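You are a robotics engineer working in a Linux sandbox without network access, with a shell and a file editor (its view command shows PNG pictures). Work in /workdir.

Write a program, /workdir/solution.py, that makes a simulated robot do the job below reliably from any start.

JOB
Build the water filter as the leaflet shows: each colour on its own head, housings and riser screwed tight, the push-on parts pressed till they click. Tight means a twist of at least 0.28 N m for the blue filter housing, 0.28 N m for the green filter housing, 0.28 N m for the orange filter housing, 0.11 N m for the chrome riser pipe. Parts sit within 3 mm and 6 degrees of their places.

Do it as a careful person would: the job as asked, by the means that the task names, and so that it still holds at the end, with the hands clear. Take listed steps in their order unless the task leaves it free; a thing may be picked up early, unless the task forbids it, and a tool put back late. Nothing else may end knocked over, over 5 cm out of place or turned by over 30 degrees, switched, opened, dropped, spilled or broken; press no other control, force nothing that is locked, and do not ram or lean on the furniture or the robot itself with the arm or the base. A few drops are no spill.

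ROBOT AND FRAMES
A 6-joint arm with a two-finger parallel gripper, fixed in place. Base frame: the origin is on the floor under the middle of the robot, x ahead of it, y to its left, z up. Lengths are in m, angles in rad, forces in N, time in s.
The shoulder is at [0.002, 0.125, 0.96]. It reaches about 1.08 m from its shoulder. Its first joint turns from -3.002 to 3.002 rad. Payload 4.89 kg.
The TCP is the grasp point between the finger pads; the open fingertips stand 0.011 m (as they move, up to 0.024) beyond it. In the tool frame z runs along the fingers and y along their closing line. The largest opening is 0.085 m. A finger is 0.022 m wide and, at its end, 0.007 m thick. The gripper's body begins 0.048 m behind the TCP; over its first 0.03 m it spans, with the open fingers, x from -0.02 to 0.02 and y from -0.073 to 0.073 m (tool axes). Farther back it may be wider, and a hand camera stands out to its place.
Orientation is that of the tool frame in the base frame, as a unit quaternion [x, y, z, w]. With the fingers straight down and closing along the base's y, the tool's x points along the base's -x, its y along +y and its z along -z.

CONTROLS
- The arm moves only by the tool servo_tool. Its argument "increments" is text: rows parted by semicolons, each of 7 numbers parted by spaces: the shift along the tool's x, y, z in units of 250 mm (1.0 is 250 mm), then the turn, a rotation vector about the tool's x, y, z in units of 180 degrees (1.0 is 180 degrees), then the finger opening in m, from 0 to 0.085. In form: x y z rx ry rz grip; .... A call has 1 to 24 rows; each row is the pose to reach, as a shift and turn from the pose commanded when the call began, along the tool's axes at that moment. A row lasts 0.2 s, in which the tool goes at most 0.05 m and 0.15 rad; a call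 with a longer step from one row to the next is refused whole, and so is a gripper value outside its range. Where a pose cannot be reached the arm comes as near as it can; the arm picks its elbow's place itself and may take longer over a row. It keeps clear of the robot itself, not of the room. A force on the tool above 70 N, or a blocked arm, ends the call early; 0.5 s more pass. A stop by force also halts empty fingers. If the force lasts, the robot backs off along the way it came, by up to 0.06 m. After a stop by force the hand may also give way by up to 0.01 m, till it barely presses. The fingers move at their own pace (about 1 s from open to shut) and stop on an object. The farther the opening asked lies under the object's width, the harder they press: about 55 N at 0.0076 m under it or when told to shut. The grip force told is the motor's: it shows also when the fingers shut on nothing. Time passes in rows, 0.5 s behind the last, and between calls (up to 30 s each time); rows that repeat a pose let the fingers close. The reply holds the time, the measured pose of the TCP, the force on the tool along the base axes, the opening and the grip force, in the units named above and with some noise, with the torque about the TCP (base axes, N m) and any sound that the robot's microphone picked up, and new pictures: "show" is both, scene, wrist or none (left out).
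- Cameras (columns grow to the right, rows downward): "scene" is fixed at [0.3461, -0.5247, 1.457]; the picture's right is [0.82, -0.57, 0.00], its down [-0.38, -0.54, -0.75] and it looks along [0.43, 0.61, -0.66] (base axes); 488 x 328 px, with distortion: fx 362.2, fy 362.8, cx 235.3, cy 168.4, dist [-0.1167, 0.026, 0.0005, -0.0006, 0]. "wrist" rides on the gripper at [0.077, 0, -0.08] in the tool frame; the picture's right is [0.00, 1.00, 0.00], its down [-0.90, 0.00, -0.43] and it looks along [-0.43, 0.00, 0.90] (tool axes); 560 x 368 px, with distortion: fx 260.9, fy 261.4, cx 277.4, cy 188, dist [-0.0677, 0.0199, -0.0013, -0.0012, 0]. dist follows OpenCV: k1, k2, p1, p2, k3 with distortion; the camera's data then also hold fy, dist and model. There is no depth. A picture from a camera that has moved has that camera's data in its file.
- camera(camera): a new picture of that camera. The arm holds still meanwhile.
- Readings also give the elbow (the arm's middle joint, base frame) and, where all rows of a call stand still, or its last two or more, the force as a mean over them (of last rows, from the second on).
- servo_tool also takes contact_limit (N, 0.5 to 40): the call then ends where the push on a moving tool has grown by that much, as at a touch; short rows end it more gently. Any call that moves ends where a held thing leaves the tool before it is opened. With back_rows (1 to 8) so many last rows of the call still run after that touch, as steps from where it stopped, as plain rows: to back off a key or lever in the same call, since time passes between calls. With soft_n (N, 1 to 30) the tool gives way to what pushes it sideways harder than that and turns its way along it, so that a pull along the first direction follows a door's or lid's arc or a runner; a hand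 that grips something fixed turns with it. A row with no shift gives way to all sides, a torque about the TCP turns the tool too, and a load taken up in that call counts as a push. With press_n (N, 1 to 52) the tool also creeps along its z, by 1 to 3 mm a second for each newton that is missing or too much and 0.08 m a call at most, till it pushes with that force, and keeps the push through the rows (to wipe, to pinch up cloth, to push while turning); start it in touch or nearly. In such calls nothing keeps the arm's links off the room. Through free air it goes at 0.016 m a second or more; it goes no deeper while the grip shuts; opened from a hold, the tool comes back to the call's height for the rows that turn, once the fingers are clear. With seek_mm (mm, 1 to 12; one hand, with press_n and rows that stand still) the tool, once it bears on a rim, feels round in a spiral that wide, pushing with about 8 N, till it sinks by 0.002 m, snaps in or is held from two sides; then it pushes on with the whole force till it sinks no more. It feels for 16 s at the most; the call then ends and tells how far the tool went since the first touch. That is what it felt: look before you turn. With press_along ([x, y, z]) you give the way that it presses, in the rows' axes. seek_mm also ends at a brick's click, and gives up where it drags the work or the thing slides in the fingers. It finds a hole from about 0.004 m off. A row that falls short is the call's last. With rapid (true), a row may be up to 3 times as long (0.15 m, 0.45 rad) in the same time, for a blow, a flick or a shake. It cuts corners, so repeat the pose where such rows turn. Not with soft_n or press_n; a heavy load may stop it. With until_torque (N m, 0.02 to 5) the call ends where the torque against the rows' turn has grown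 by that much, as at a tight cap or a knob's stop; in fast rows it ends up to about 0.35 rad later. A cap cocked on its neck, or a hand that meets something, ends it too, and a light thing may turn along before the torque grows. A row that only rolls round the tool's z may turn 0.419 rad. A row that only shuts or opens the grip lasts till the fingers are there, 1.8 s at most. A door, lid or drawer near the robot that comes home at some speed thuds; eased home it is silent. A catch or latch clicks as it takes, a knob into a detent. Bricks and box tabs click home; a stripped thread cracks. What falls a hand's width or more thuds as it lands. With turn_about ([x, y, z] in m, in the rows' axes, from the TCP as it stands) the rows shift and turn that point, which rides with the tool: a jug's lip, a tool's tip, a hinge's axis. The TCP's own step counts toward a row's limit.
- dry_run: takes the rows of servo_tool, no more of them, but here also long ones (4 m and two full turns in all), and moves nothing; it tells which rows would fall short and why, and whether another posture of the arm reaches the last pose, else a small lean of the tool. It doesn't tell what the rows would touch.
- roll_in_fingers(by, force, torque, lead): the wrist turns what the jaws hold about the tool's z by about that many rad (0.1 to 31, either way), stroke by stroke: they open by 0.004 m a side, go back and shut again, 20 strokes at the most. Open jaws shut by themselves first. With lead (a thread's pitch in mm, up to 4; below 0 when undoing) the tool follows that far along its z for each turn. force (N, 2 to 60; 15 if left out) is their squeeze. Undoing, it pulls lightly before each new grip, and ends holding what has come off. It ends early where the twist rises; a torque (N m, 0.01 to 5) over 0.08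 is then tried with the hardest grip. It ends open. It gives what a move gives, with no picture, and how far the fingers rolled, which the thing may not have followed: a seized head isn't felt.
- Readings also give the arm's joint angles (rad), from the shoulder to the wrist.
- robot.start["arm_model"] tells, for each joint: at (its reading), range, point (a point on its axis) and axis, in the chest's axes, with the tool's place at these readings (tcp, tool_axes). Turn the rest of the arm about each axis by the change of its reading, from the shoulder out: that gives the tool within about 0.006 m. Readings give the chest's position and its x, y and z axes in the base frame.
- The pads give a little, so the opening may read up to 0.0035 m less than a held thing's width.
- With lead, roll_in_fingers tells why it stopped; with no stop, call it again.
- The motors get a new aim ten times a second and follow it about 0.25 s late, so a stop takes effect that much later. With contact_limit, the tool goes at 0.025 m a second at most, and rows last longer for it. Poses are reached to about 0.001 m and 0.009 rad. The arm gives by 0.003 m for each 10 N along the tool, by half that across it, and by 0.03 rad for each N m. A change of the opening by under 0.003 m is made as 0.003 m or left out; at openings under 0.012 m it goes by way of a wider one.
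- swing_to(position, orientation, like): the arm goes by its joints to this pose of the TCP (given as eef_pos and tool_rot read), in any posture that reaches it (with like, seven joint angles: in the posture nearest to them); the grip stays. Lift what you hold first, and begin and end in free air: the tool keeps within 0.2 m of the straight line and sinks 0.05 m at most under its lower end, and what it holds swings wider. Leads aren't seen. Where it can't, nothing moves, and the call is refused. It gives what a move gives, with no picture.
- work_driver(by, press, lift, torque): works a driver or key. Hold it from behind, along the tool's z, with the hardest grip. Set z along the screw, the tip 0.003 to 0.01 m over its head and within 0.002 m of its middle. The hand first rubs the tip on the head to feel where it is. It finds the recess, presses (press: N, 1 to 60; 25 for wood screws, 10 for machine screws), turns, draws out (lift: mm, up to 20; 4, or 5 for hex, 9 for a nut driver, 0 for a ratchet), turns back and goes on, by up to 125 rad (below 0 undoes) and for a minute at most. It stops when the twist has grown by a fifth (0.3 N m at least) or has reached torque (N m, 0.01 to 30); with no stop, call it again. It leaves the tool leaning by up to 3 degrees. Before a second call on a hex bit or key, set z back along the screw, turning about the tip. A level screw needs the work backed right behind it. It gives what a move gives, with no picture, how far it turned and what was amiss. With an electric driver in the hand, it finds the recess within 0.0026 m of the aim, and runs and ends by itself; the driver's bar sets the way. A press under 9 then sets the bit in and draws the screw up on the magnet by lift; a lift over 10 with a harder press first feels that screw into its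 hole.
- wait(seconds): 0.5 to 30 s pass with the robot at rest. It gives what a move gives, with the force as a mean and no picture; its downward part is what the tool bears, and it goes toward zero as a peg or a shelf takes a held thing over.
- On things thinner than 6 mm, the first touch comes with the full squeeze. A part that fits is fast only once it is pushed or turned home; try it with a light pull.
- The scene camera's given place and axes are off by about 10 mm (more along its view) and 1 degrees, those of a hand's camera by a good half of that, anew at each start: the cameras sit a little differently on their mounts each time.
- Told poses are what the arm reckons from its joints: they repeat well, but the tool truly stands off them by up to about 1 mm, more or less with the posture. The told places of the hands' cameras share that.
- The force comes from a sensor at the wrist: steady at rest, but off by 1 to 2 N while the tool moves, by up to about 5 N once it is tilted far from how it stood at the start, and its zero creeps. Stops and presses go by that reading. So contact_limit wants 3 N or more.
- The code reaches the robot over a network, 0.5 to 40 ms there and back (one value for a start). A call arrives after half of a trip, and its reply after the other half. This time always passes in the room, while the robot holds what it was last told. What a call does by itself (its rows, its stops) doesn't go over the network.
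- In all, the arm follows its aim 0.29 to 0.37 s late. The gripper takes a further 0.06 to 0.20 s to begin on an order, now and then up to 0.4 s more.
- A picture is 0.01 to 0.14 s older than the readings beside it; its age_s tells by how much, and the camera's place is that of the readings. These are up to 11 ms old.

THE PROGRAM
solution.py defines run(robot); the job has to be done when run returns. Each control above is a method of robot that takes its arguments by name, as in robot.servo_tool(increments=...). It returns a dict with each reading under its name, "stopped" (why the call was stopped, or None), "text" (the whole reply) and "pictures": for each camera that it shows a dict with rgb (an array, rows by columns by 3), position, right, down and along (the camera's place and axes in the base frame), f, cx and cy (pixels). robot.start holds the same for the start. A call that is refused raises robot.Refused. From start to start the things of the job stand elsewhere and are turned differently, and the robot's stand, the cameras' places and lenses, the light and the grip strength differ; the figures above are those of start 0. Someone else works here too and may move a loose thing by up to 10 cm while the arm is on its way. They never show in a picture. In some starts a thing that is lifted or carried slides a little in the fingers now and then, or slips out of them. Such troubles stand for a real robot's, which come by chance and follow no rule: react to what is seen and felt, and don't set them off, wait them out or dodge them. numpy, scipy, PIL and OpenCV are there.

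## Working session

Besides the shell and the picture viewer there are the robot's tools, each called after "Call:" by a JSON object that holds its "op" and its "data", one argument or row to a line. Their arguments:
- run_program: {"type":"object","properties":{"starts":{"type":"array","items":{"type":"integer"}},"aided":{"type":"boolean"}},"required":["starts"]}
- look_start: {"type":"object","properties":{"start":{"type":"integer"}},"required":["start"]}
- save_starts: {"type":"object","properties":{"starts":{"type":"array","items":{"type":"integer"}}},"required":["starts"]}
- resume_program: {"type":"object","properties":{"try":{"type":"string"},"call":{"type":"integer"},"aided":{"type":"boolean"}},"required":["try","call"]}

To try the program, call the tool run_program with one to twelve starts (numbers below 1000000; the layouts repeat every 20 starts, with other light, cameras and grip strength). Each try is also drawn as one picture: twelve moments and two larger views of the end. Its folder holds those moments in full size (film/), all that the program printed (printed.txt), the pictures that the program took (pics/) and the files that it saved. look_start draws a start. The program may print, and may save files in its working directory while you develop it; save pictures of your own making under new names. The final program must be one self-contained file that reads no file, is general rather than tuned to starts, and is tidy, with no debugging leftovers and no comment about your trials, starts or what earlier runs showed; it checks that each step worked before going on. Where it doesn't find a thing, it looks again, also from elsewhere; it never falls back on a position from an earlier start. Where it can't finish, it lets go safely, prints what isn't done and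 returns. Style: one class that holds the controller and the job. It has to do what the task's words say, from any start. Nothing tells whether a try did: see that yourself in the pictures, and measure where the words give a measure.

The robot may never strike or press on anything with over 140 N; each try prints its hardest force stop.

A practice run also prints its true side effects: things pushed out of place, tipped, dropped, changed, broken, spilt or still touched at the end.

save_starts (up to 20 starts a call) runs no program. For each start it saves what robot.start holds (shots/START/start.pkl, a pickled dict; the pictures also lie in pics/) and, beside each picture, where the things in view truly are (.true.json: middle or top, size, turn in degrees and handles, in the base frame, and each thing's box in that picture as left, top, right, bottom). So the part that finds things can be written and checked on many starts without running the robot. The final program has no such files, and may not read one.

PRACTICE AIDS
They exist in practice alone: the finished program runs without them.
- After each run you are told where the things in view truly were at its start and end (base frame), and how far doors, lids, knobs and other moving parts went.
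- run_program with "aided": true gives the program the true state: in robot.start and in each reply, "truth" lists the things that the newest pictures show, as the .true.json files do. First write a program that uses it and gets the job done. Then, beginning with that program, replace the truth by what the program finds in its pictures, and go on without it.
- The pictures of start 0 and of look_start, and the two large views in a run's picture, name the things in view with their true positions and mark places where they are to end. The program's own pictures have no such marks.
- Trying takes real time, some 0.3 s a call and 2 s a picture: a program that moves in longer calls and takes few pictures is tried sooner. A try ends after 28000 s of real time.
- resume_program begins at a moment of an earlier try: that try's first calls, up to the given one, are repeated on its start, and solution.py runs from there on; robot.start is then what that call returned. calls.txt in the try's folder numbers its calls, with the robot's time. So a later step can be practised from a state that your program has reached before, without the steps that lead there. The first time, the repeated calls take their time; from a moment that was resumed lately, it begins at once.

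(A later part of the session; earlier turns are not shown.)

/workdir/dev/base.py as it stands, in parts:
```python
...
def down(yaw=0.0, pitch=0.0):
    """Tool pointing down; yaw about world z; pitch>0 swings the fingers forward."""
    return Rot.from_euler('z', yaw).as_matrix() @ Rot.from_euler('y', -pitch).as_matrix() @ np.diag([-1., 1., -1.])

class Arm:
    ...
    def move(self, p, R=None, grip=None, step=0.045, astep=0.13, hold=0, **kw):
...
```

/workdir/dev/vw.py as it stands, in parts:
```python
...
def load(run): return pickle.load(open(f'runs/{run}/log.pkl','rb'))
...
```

View /workdir/v/a.png

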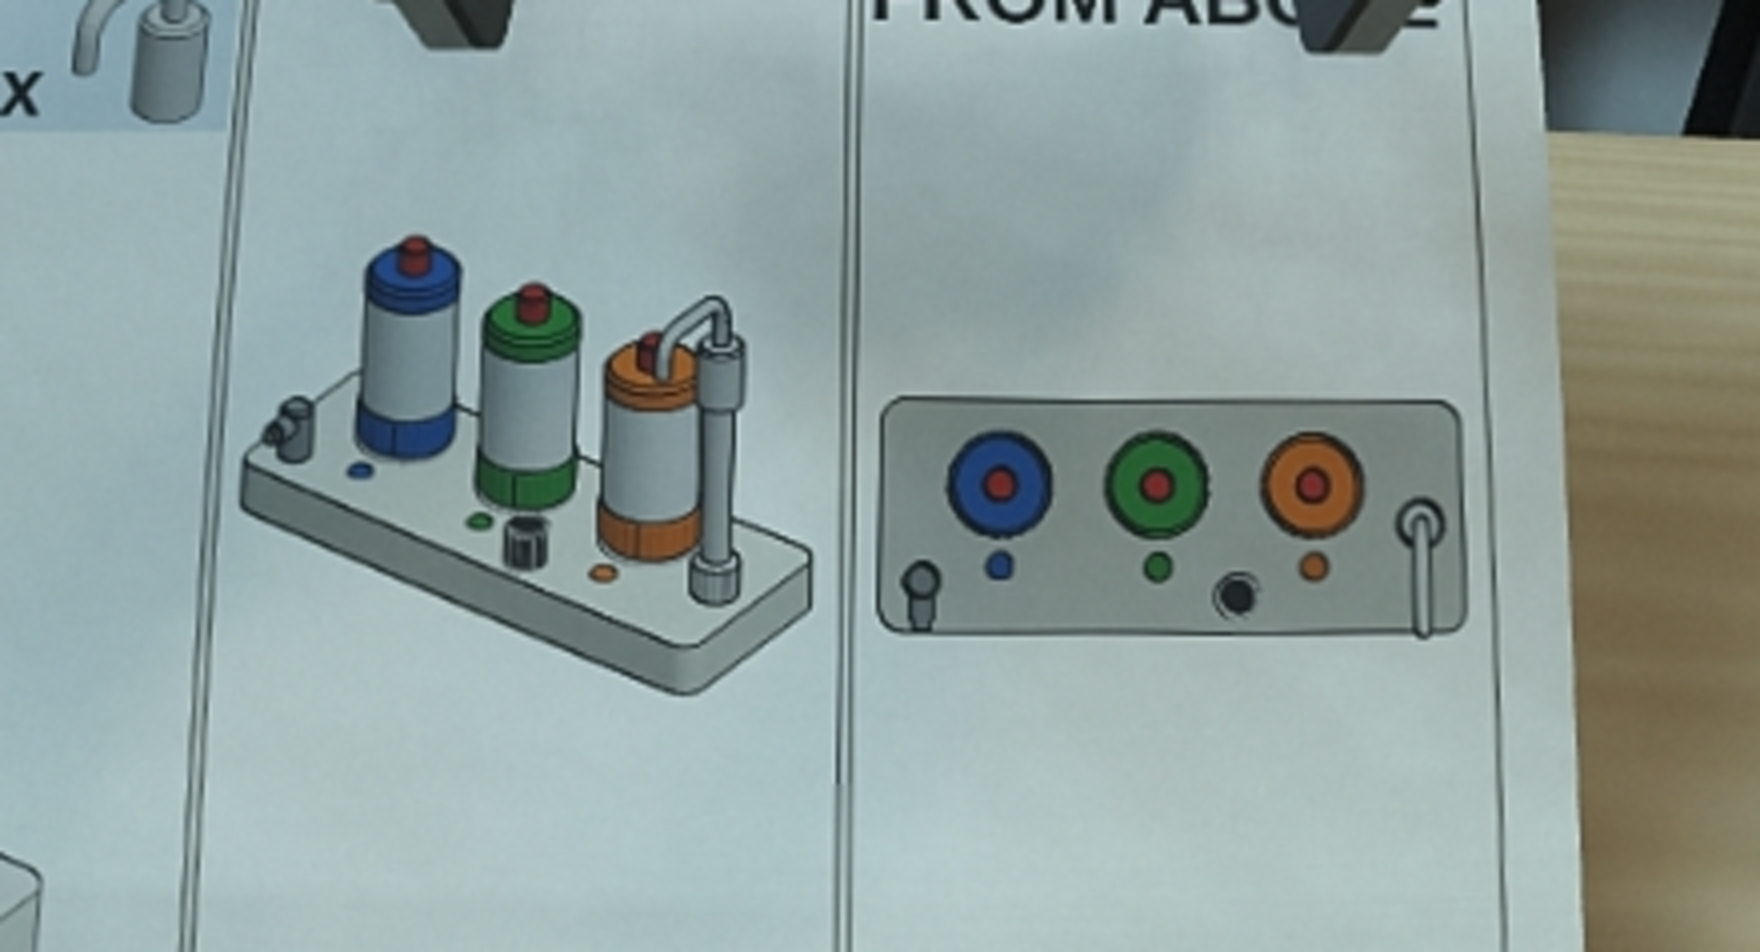

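View /workdir/v/b.png

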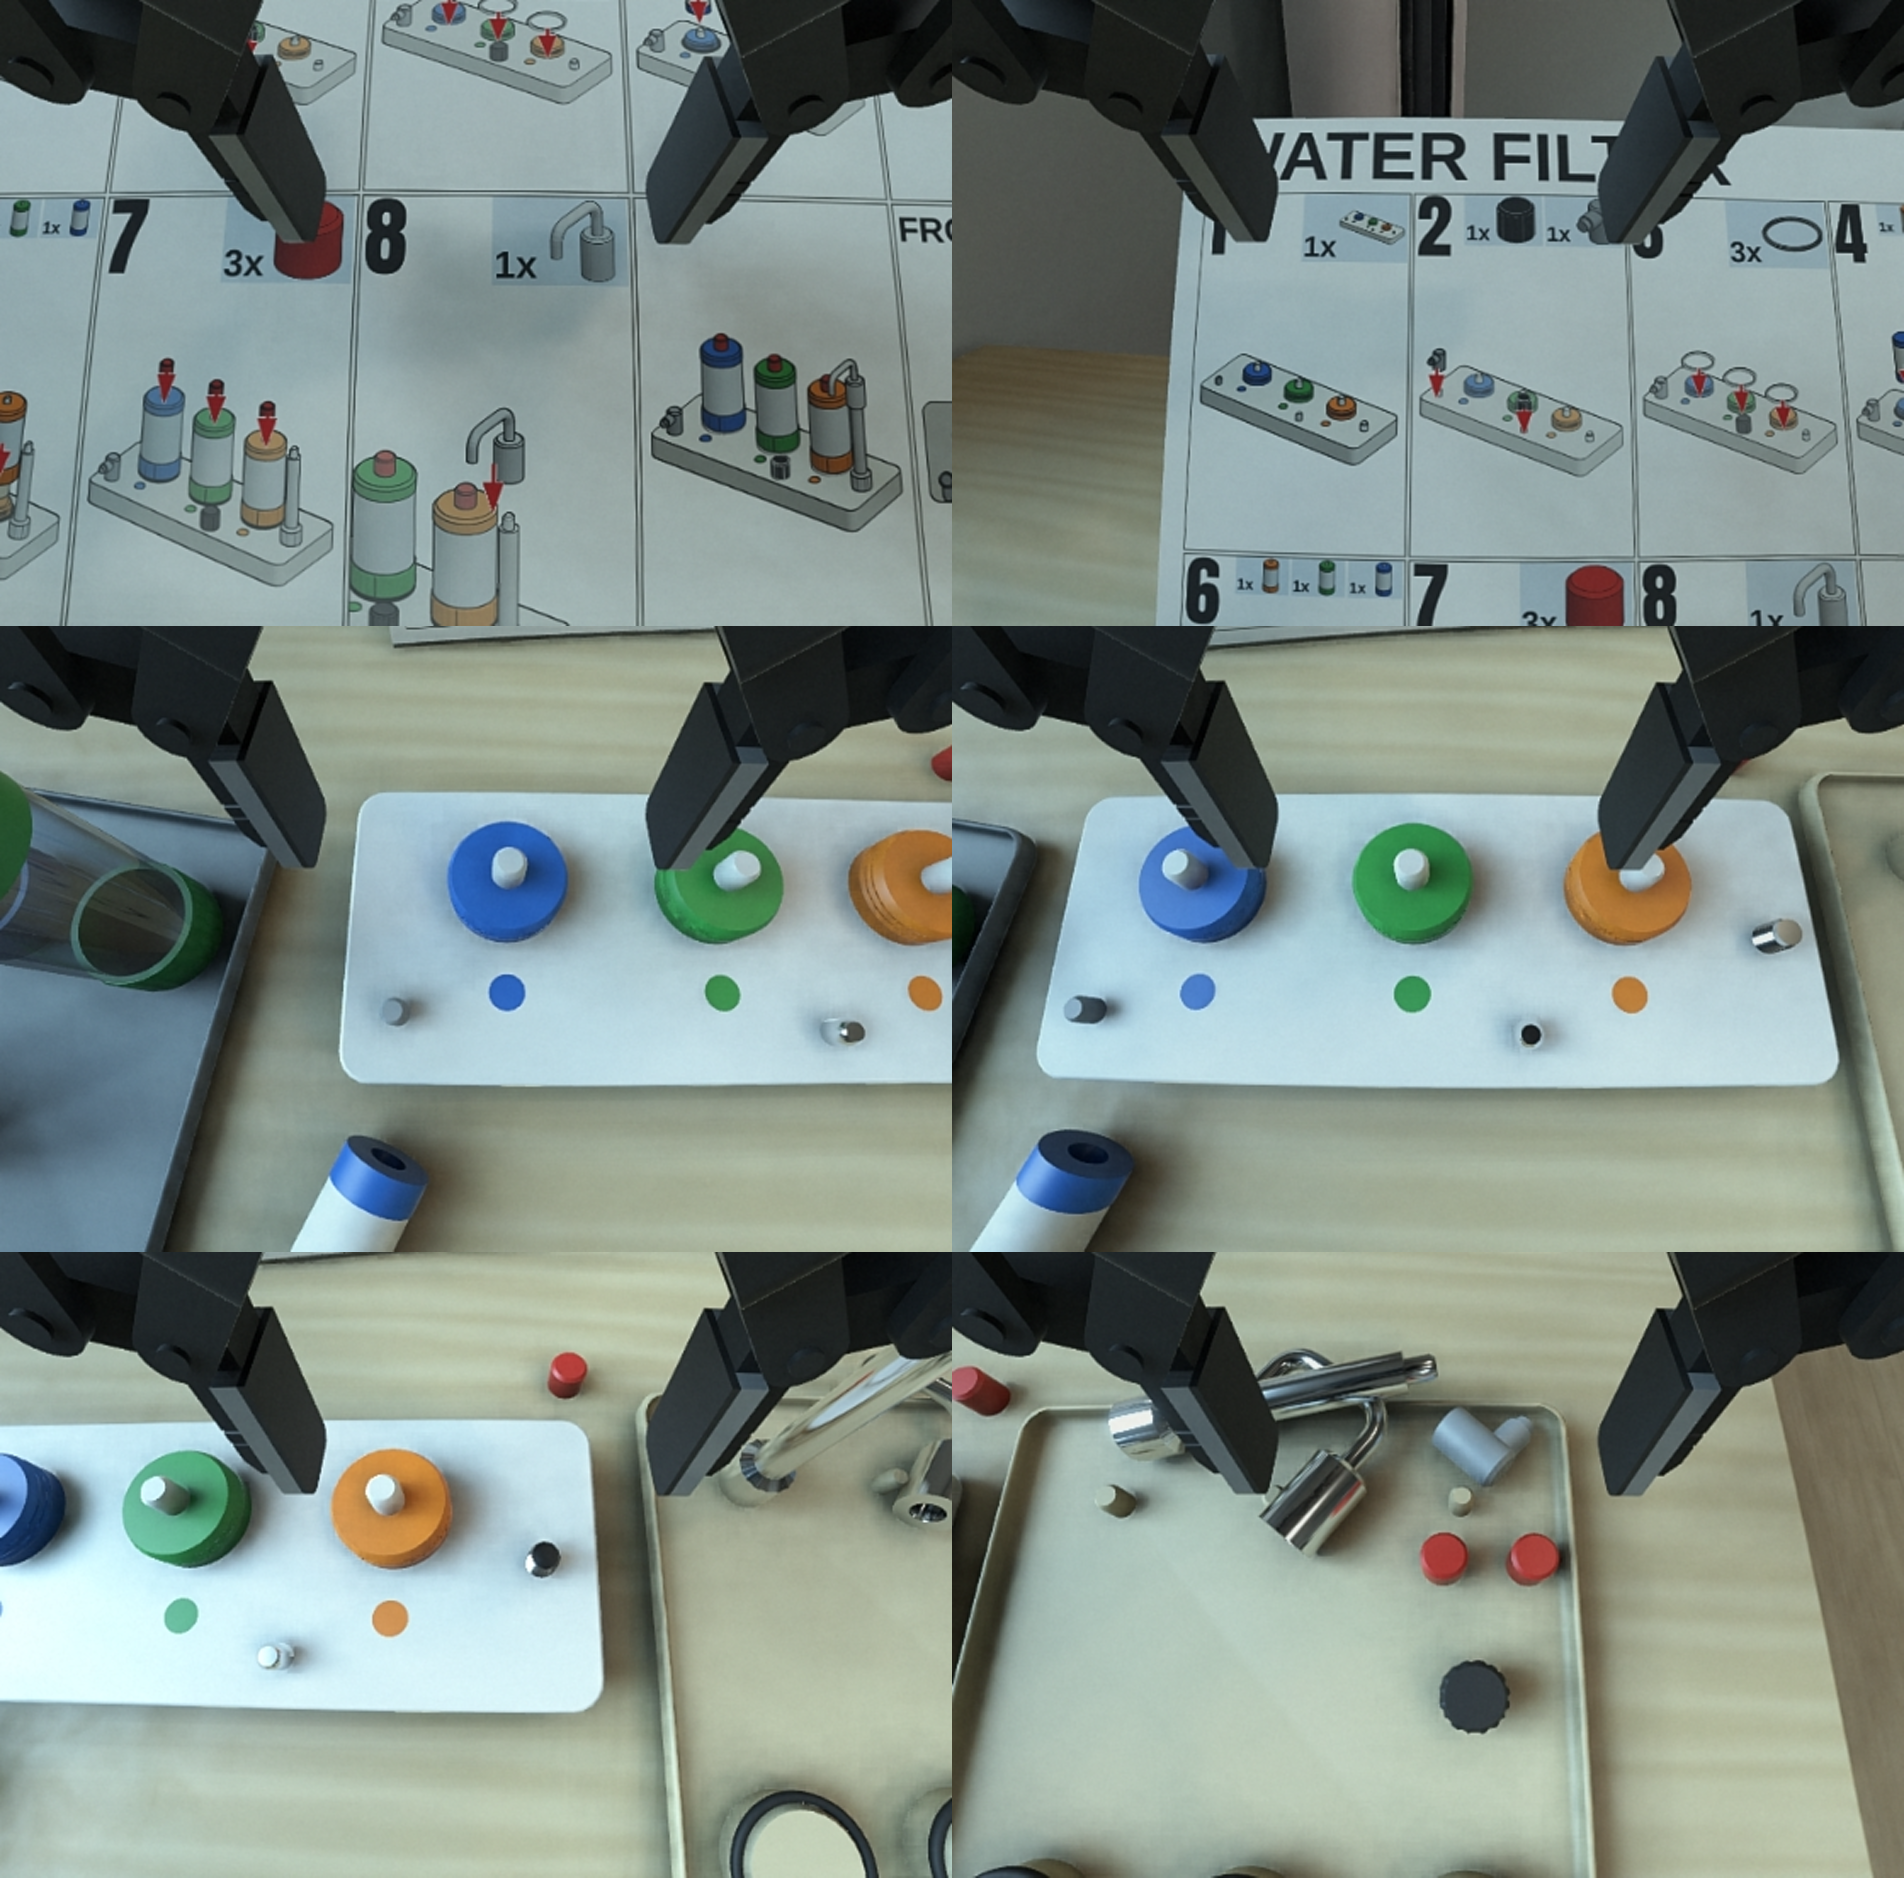

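View /workdir/v/c.png

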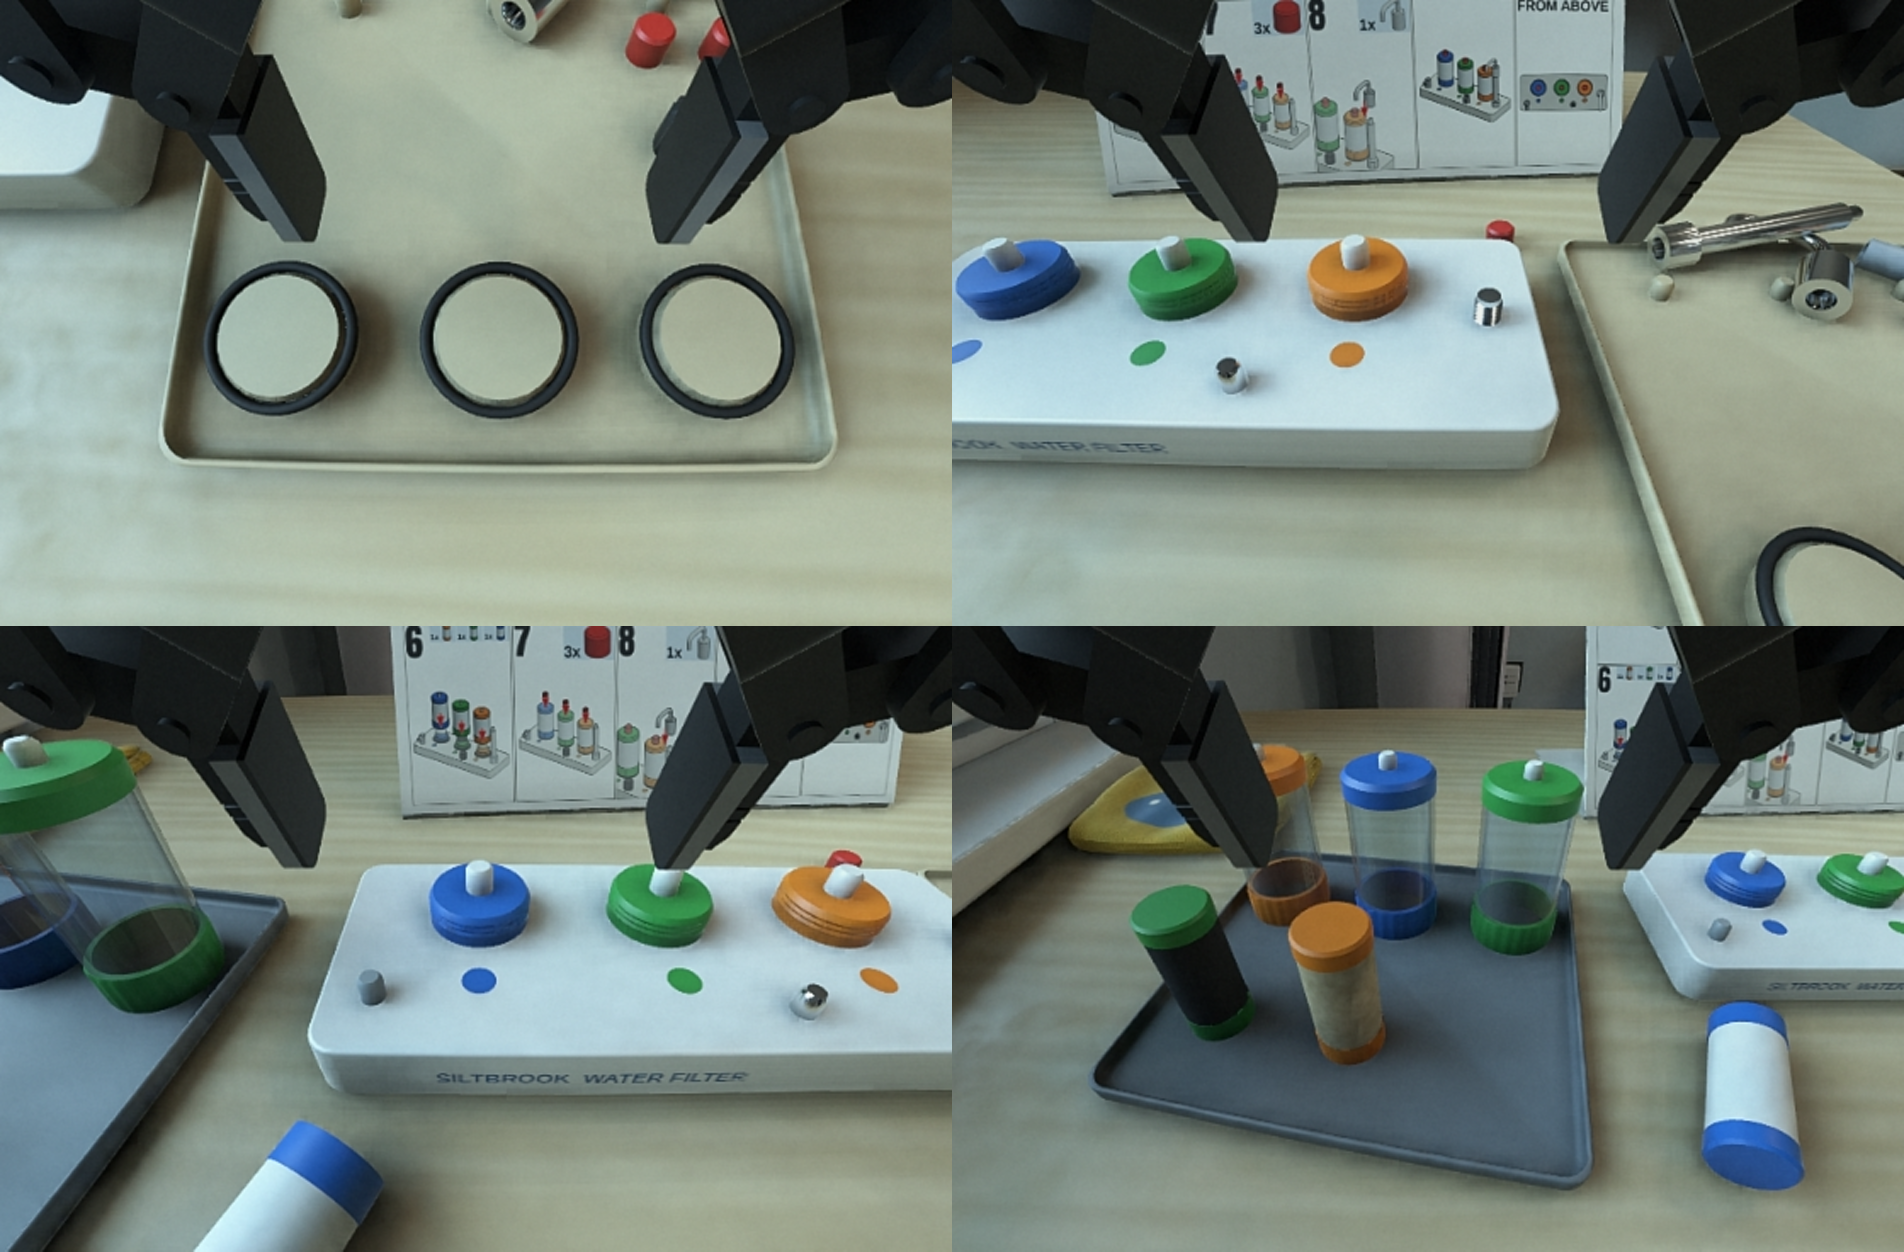

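```bash
cd /workdir
python3 -c "
import pickle
L=pickle.load(open('runs/004_start2/log.pkl','rb'))
seen=set()
for n,r in L:
    print(n,len(r['truth']),r['pictures']['wrist']['age_s'])
    for t in r['truth']:
        if t['name'] not in seen and ('knob' in t['name'] or 'tray' in t['name'] or 'black' in t['name'] or 'shirt' in t['name']): print(t); seen.add(t['name'])
"
python3 - <<'E'
import json
names={}
for s in range(20):
    for n in ['scene','wrist']:
        for t in json.load(open(f'/workdir/shots/{s}/pics/000_{n}.true.json'))['things']:
            names.setdefault(t['name'],set()).add(tuple(t['size']))
print(names)
E
python3 -c "
import cv2, numpy as np
ims=[cv2.imread(f'/workdir/shots/{s}/pics/000_wrist.png')[::-1,::-1][:230].copy() for s in range(20)]
for i,im in enumerate(ims): cv2.putText(im,str(i),(250,220),0,1,(0,255,255),2)
cv2.imwrite('/workdir/v/a.png',np.vstack([np.hstack(ims[i:i+3]) for i in range(0,18,3)]))
"
```

```text
leaf 16 0.034
{'name': 'black sealing ring', 'centre': [0.613, 0.021, 0.75], 'size': [0.054, 0.054, 0.004], 'yaw': -90.0, 'tilt': 0, 'foot_top_z': [0.748, 0.752]}
leaf 16 0.043
leaf 16 0.042
top 16 0.04
top 16 0.016
top 16 0.024
top 16 0.024
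top 16 0.043
side 16 0.019
side 16 0.028
side 16 0.037
{'water filter base': {(0.31, 0.12, 0.059)}, 'black sealing ring': {(0.054, 0.054, 0.004)}, 'sediment cartridge': {(0.035, 0.035, 0.078)}, 'blue filter housing': {(0.055, 0.055, 0.113)}, 'red vent cap': {(0.018, 0.018, 0.015)}, 'carbon cartridge': {(0.035, 0.035, 0.078)}, 'green filter housing': {(0.055, 0.055, 0.113)}, 'mineral cartridge': {(0.035, 0.035, 0.078)}, 'orange filter housing': {(0.055, 0.055, 0.113)}, 'chrome riser pipe': {(0.026, 0.026, 0.13)}, 'chrome swivel spout': {(0.025, 0.072, 0.072)}, 'grey inlet elbow': {(0.019, 0.034, 0.03)}}
```

View /workdir/v/a.png

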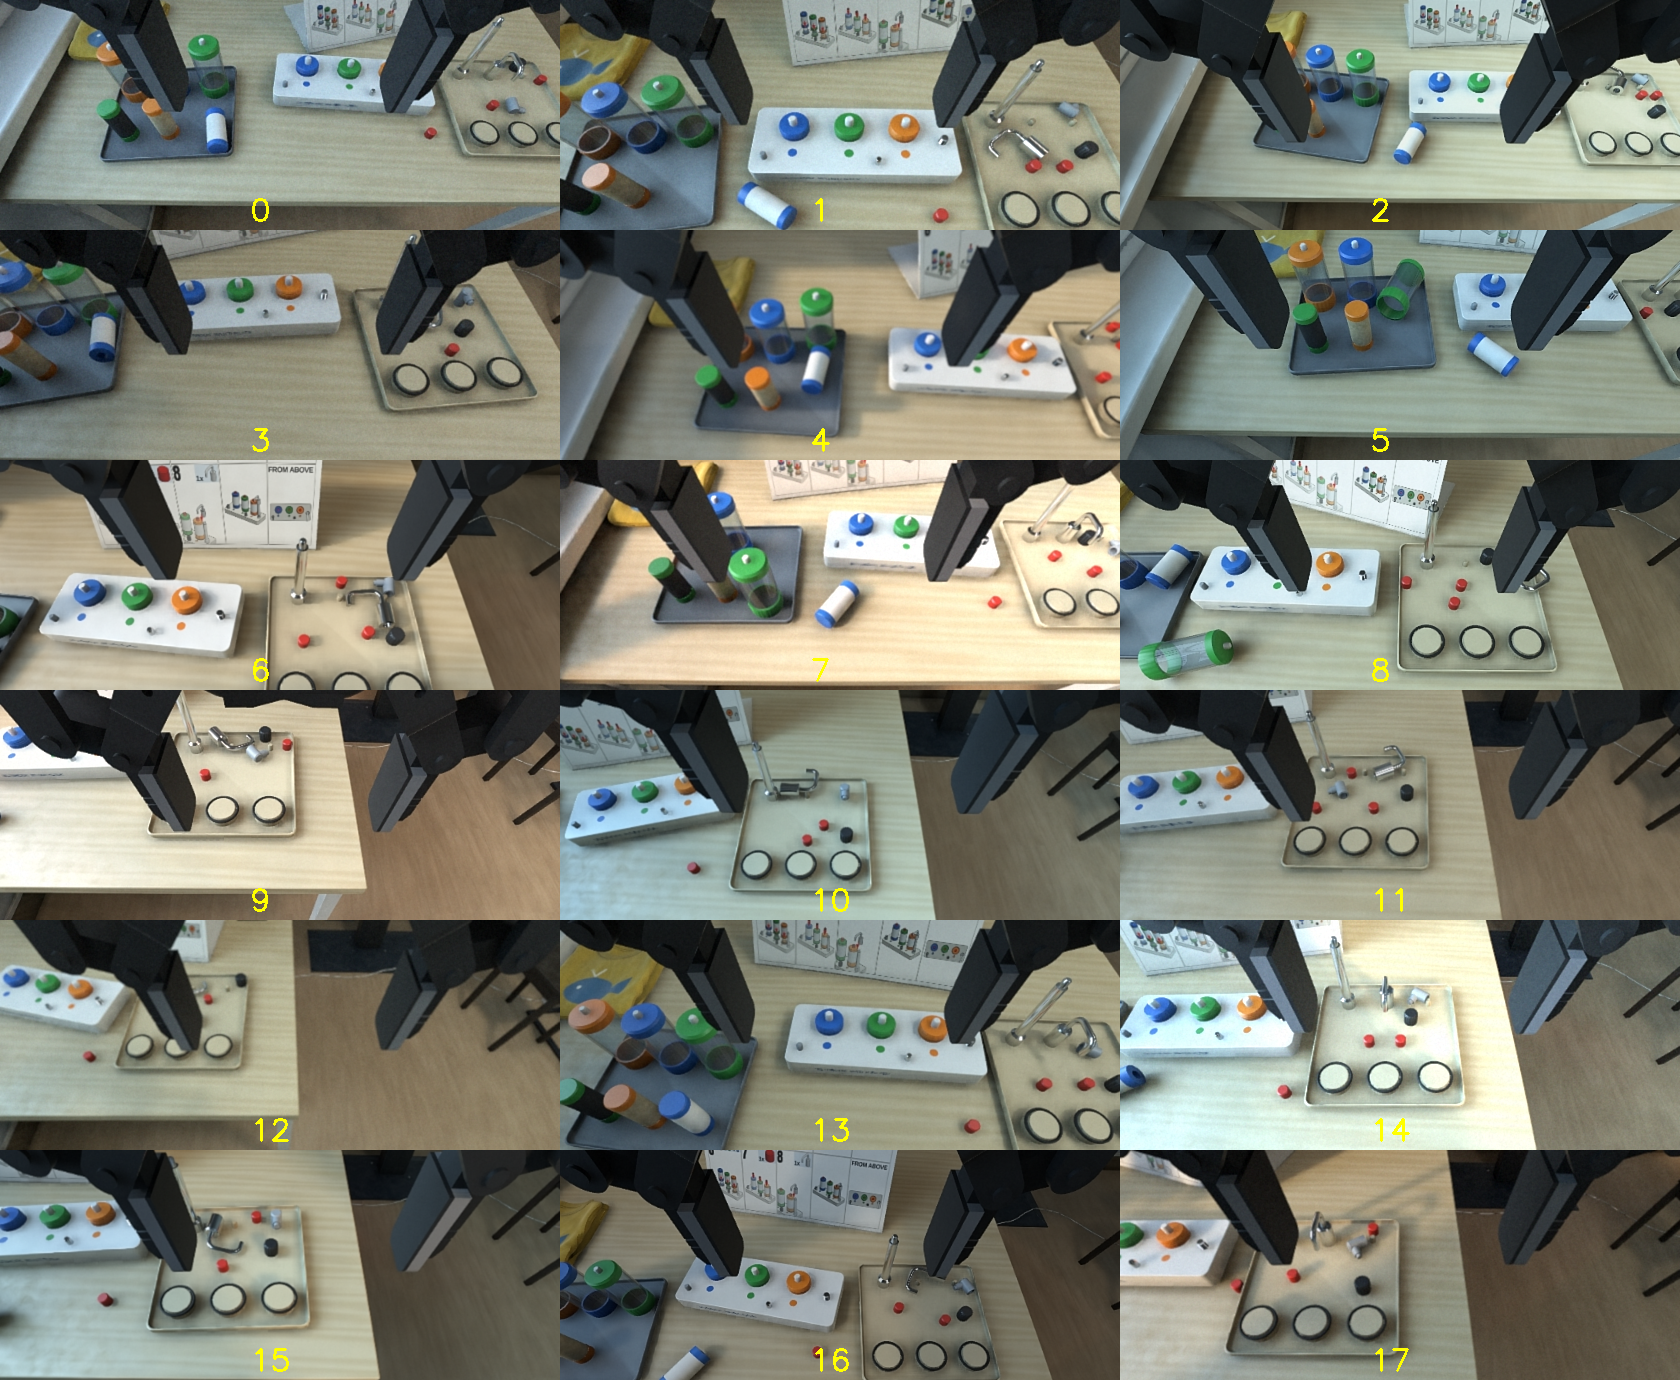

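```bash
cd /workdir; cat >> dev/base.py <<'E'

class Kin:
    def __init__(self,start):
        m=start['arm_model']; use=[i for i,r in enumerate(m['range']) if r[1]>r[0]]
        self.use=use; o=np.array(start['chest position'])
        self.q0=np.array(m['at'])[use]; self.lim=np.array(m['range'])[use]
        self.pt=np.array(m['point'])[use]+o; ax=np.array(m['axis'])[use]; self.ax=ax/np.linalg.norm(ax,axis=1)[:,None]
        self.tcp=np.array(m['tcp'])+o; self.axes=Rot.from_quat(start['tool_rot']).as_matrix()
    def fk(self,q):
        R=np.eye(3); t=np.zeros(3); pts=[];axs=[]
        for a,p,d in zip(self.ax,self.pt,q-self.q0):
            pts.append(R@p+t); axs.append(R@a)
            S=cv2.Rodrigues(a*d)[0]
            t=t+R@(p-S@p); R=R@S
        return R@self.tcp+t,R@self.axes,np.array(pts),np.array(axs)
    def ik(self,p,R,q):
        q=q.copy()
        for i in range(40):
            p1,R1,pts,axs=self.fk(q)
            e=np.r_[p-p1,0.3*cv2.Rodrigues(R@R1.T)[0].ravel()]
            if np.linalg.norm(e)<1e-4: break
            J=np.vstack([np.cross(axs,p1-pts).T,0.3*axs.T])
            d=np.linalg.solve(J.T@J+1e-4*np.eye(6),J.T@e)
            q+=d*min(1,0.4/np.abs(d).max())
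        else: return None
        if (q<self.lim[:,0]+0.05).any() or (q>self.lim[:,1]-0.05).any() or q[2]<0.25: return None
        return q
E
cat > solution.py <<'E'
import sys; sys.path.insert(0,'/workdir/dev')
from base import *
def run(robot):
    a=Arm(robot); K=Kin(robot.start)
    T={}
    for t in robot.start['truth']: T.setdefault(t['name'],[]).append(t)
    pic=robot.start['pictures']['wrist']
    mount=a.R.T@(pic['position']-a.p)
    def view(name,target,h,yaw=0.,pitch=0.,roll=0.,off=0.25):
        for extra in (0,0.1,0.2,0.3,0.4):
            az=np.arctan2(target[1],target[0])
            R=Rot.from_rotvec(extra*np.array([np.sin(az),-np.cos(az),0])).as_matrix()@down(yaw,pitch)@Rot.from_euler('x',roll).as_matrix()
            d=R@np.array([-np.sin(off),0,np.cos(off)])
            for s in np.arange(0.15,0.6,0.005):
                p=np.array(target)-s*d-R@mount
                if p[2]-0.06*abs(R[2,1])>=h: break
            q=K.q0.copy(); q[0]=az-0.15; q[5]=q[0]-yaw
            if K.ik(p,R,q) is not None: break
        else:
            print('unreachable',name); return
        r=a.move(p,R,hold=1)
        err=np.linalg.norm(np.array(r['eef_pos'])-p)
        if err>0.003: print(name,'short',err,r['text'])
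        r2=robot.camera(camera='wrist')
        a.log.append((name,{**r,**r2}))
    b=np.array(T['water filter base'][0]['centre'])
    a.move([b[0]-0.1,b[1],1.0],down())
    view('cal',b,0.97)
    view('cal',b,0.90)
    view('cal',b,0.90,1.4)
    view('cal',b,0.90,2.6)
    view('cal',b,0.90,1.2,0.35)
    view('cal',b,0.90,0,0.5)
    view('cal',b,0.90,-1.2,0.35)
    view('cal',b,0.90,-1.5)
    view('cal',b,0.90,0,-0.35)
    view('hous',b+[-0.05,0.33,0.0],1.05)
    view('hous',b+[-0.05,0.28,0.0],0.97,0,0.3)
    view('hous',b+[-0.05,0.42,0.0],0.97,0.5,0.1)
    for n in ['sediment cartridge','green filter housing']:
        c=np.array(T[n][0]['centre'])
        view(n,c,0.90,0.3,0.1); view(n,c,0.90,0.9,0.4)
    view('fit',b+[-0.04,-0.28,0.0],1.03)
    view('fit',b+[-0.04,-0.28,0.0],0.95,0,0.3)
    view('fit',b+[-0.04,-0.30,0.0],0.95,0,-0.25)
    for n in ['chrome swivel spout','grey inlet elbow']:
        c=np.array(T[n][0]['centre'])
        view(n,c,0.895,0,-0.2); view(n,c,0.895,0.9,0.25); view(n,c,0.895,-0.9,0.25)
    pickle.dump(a.log,open('log.pkl','wb'))
E
```

```text
(no output)
```

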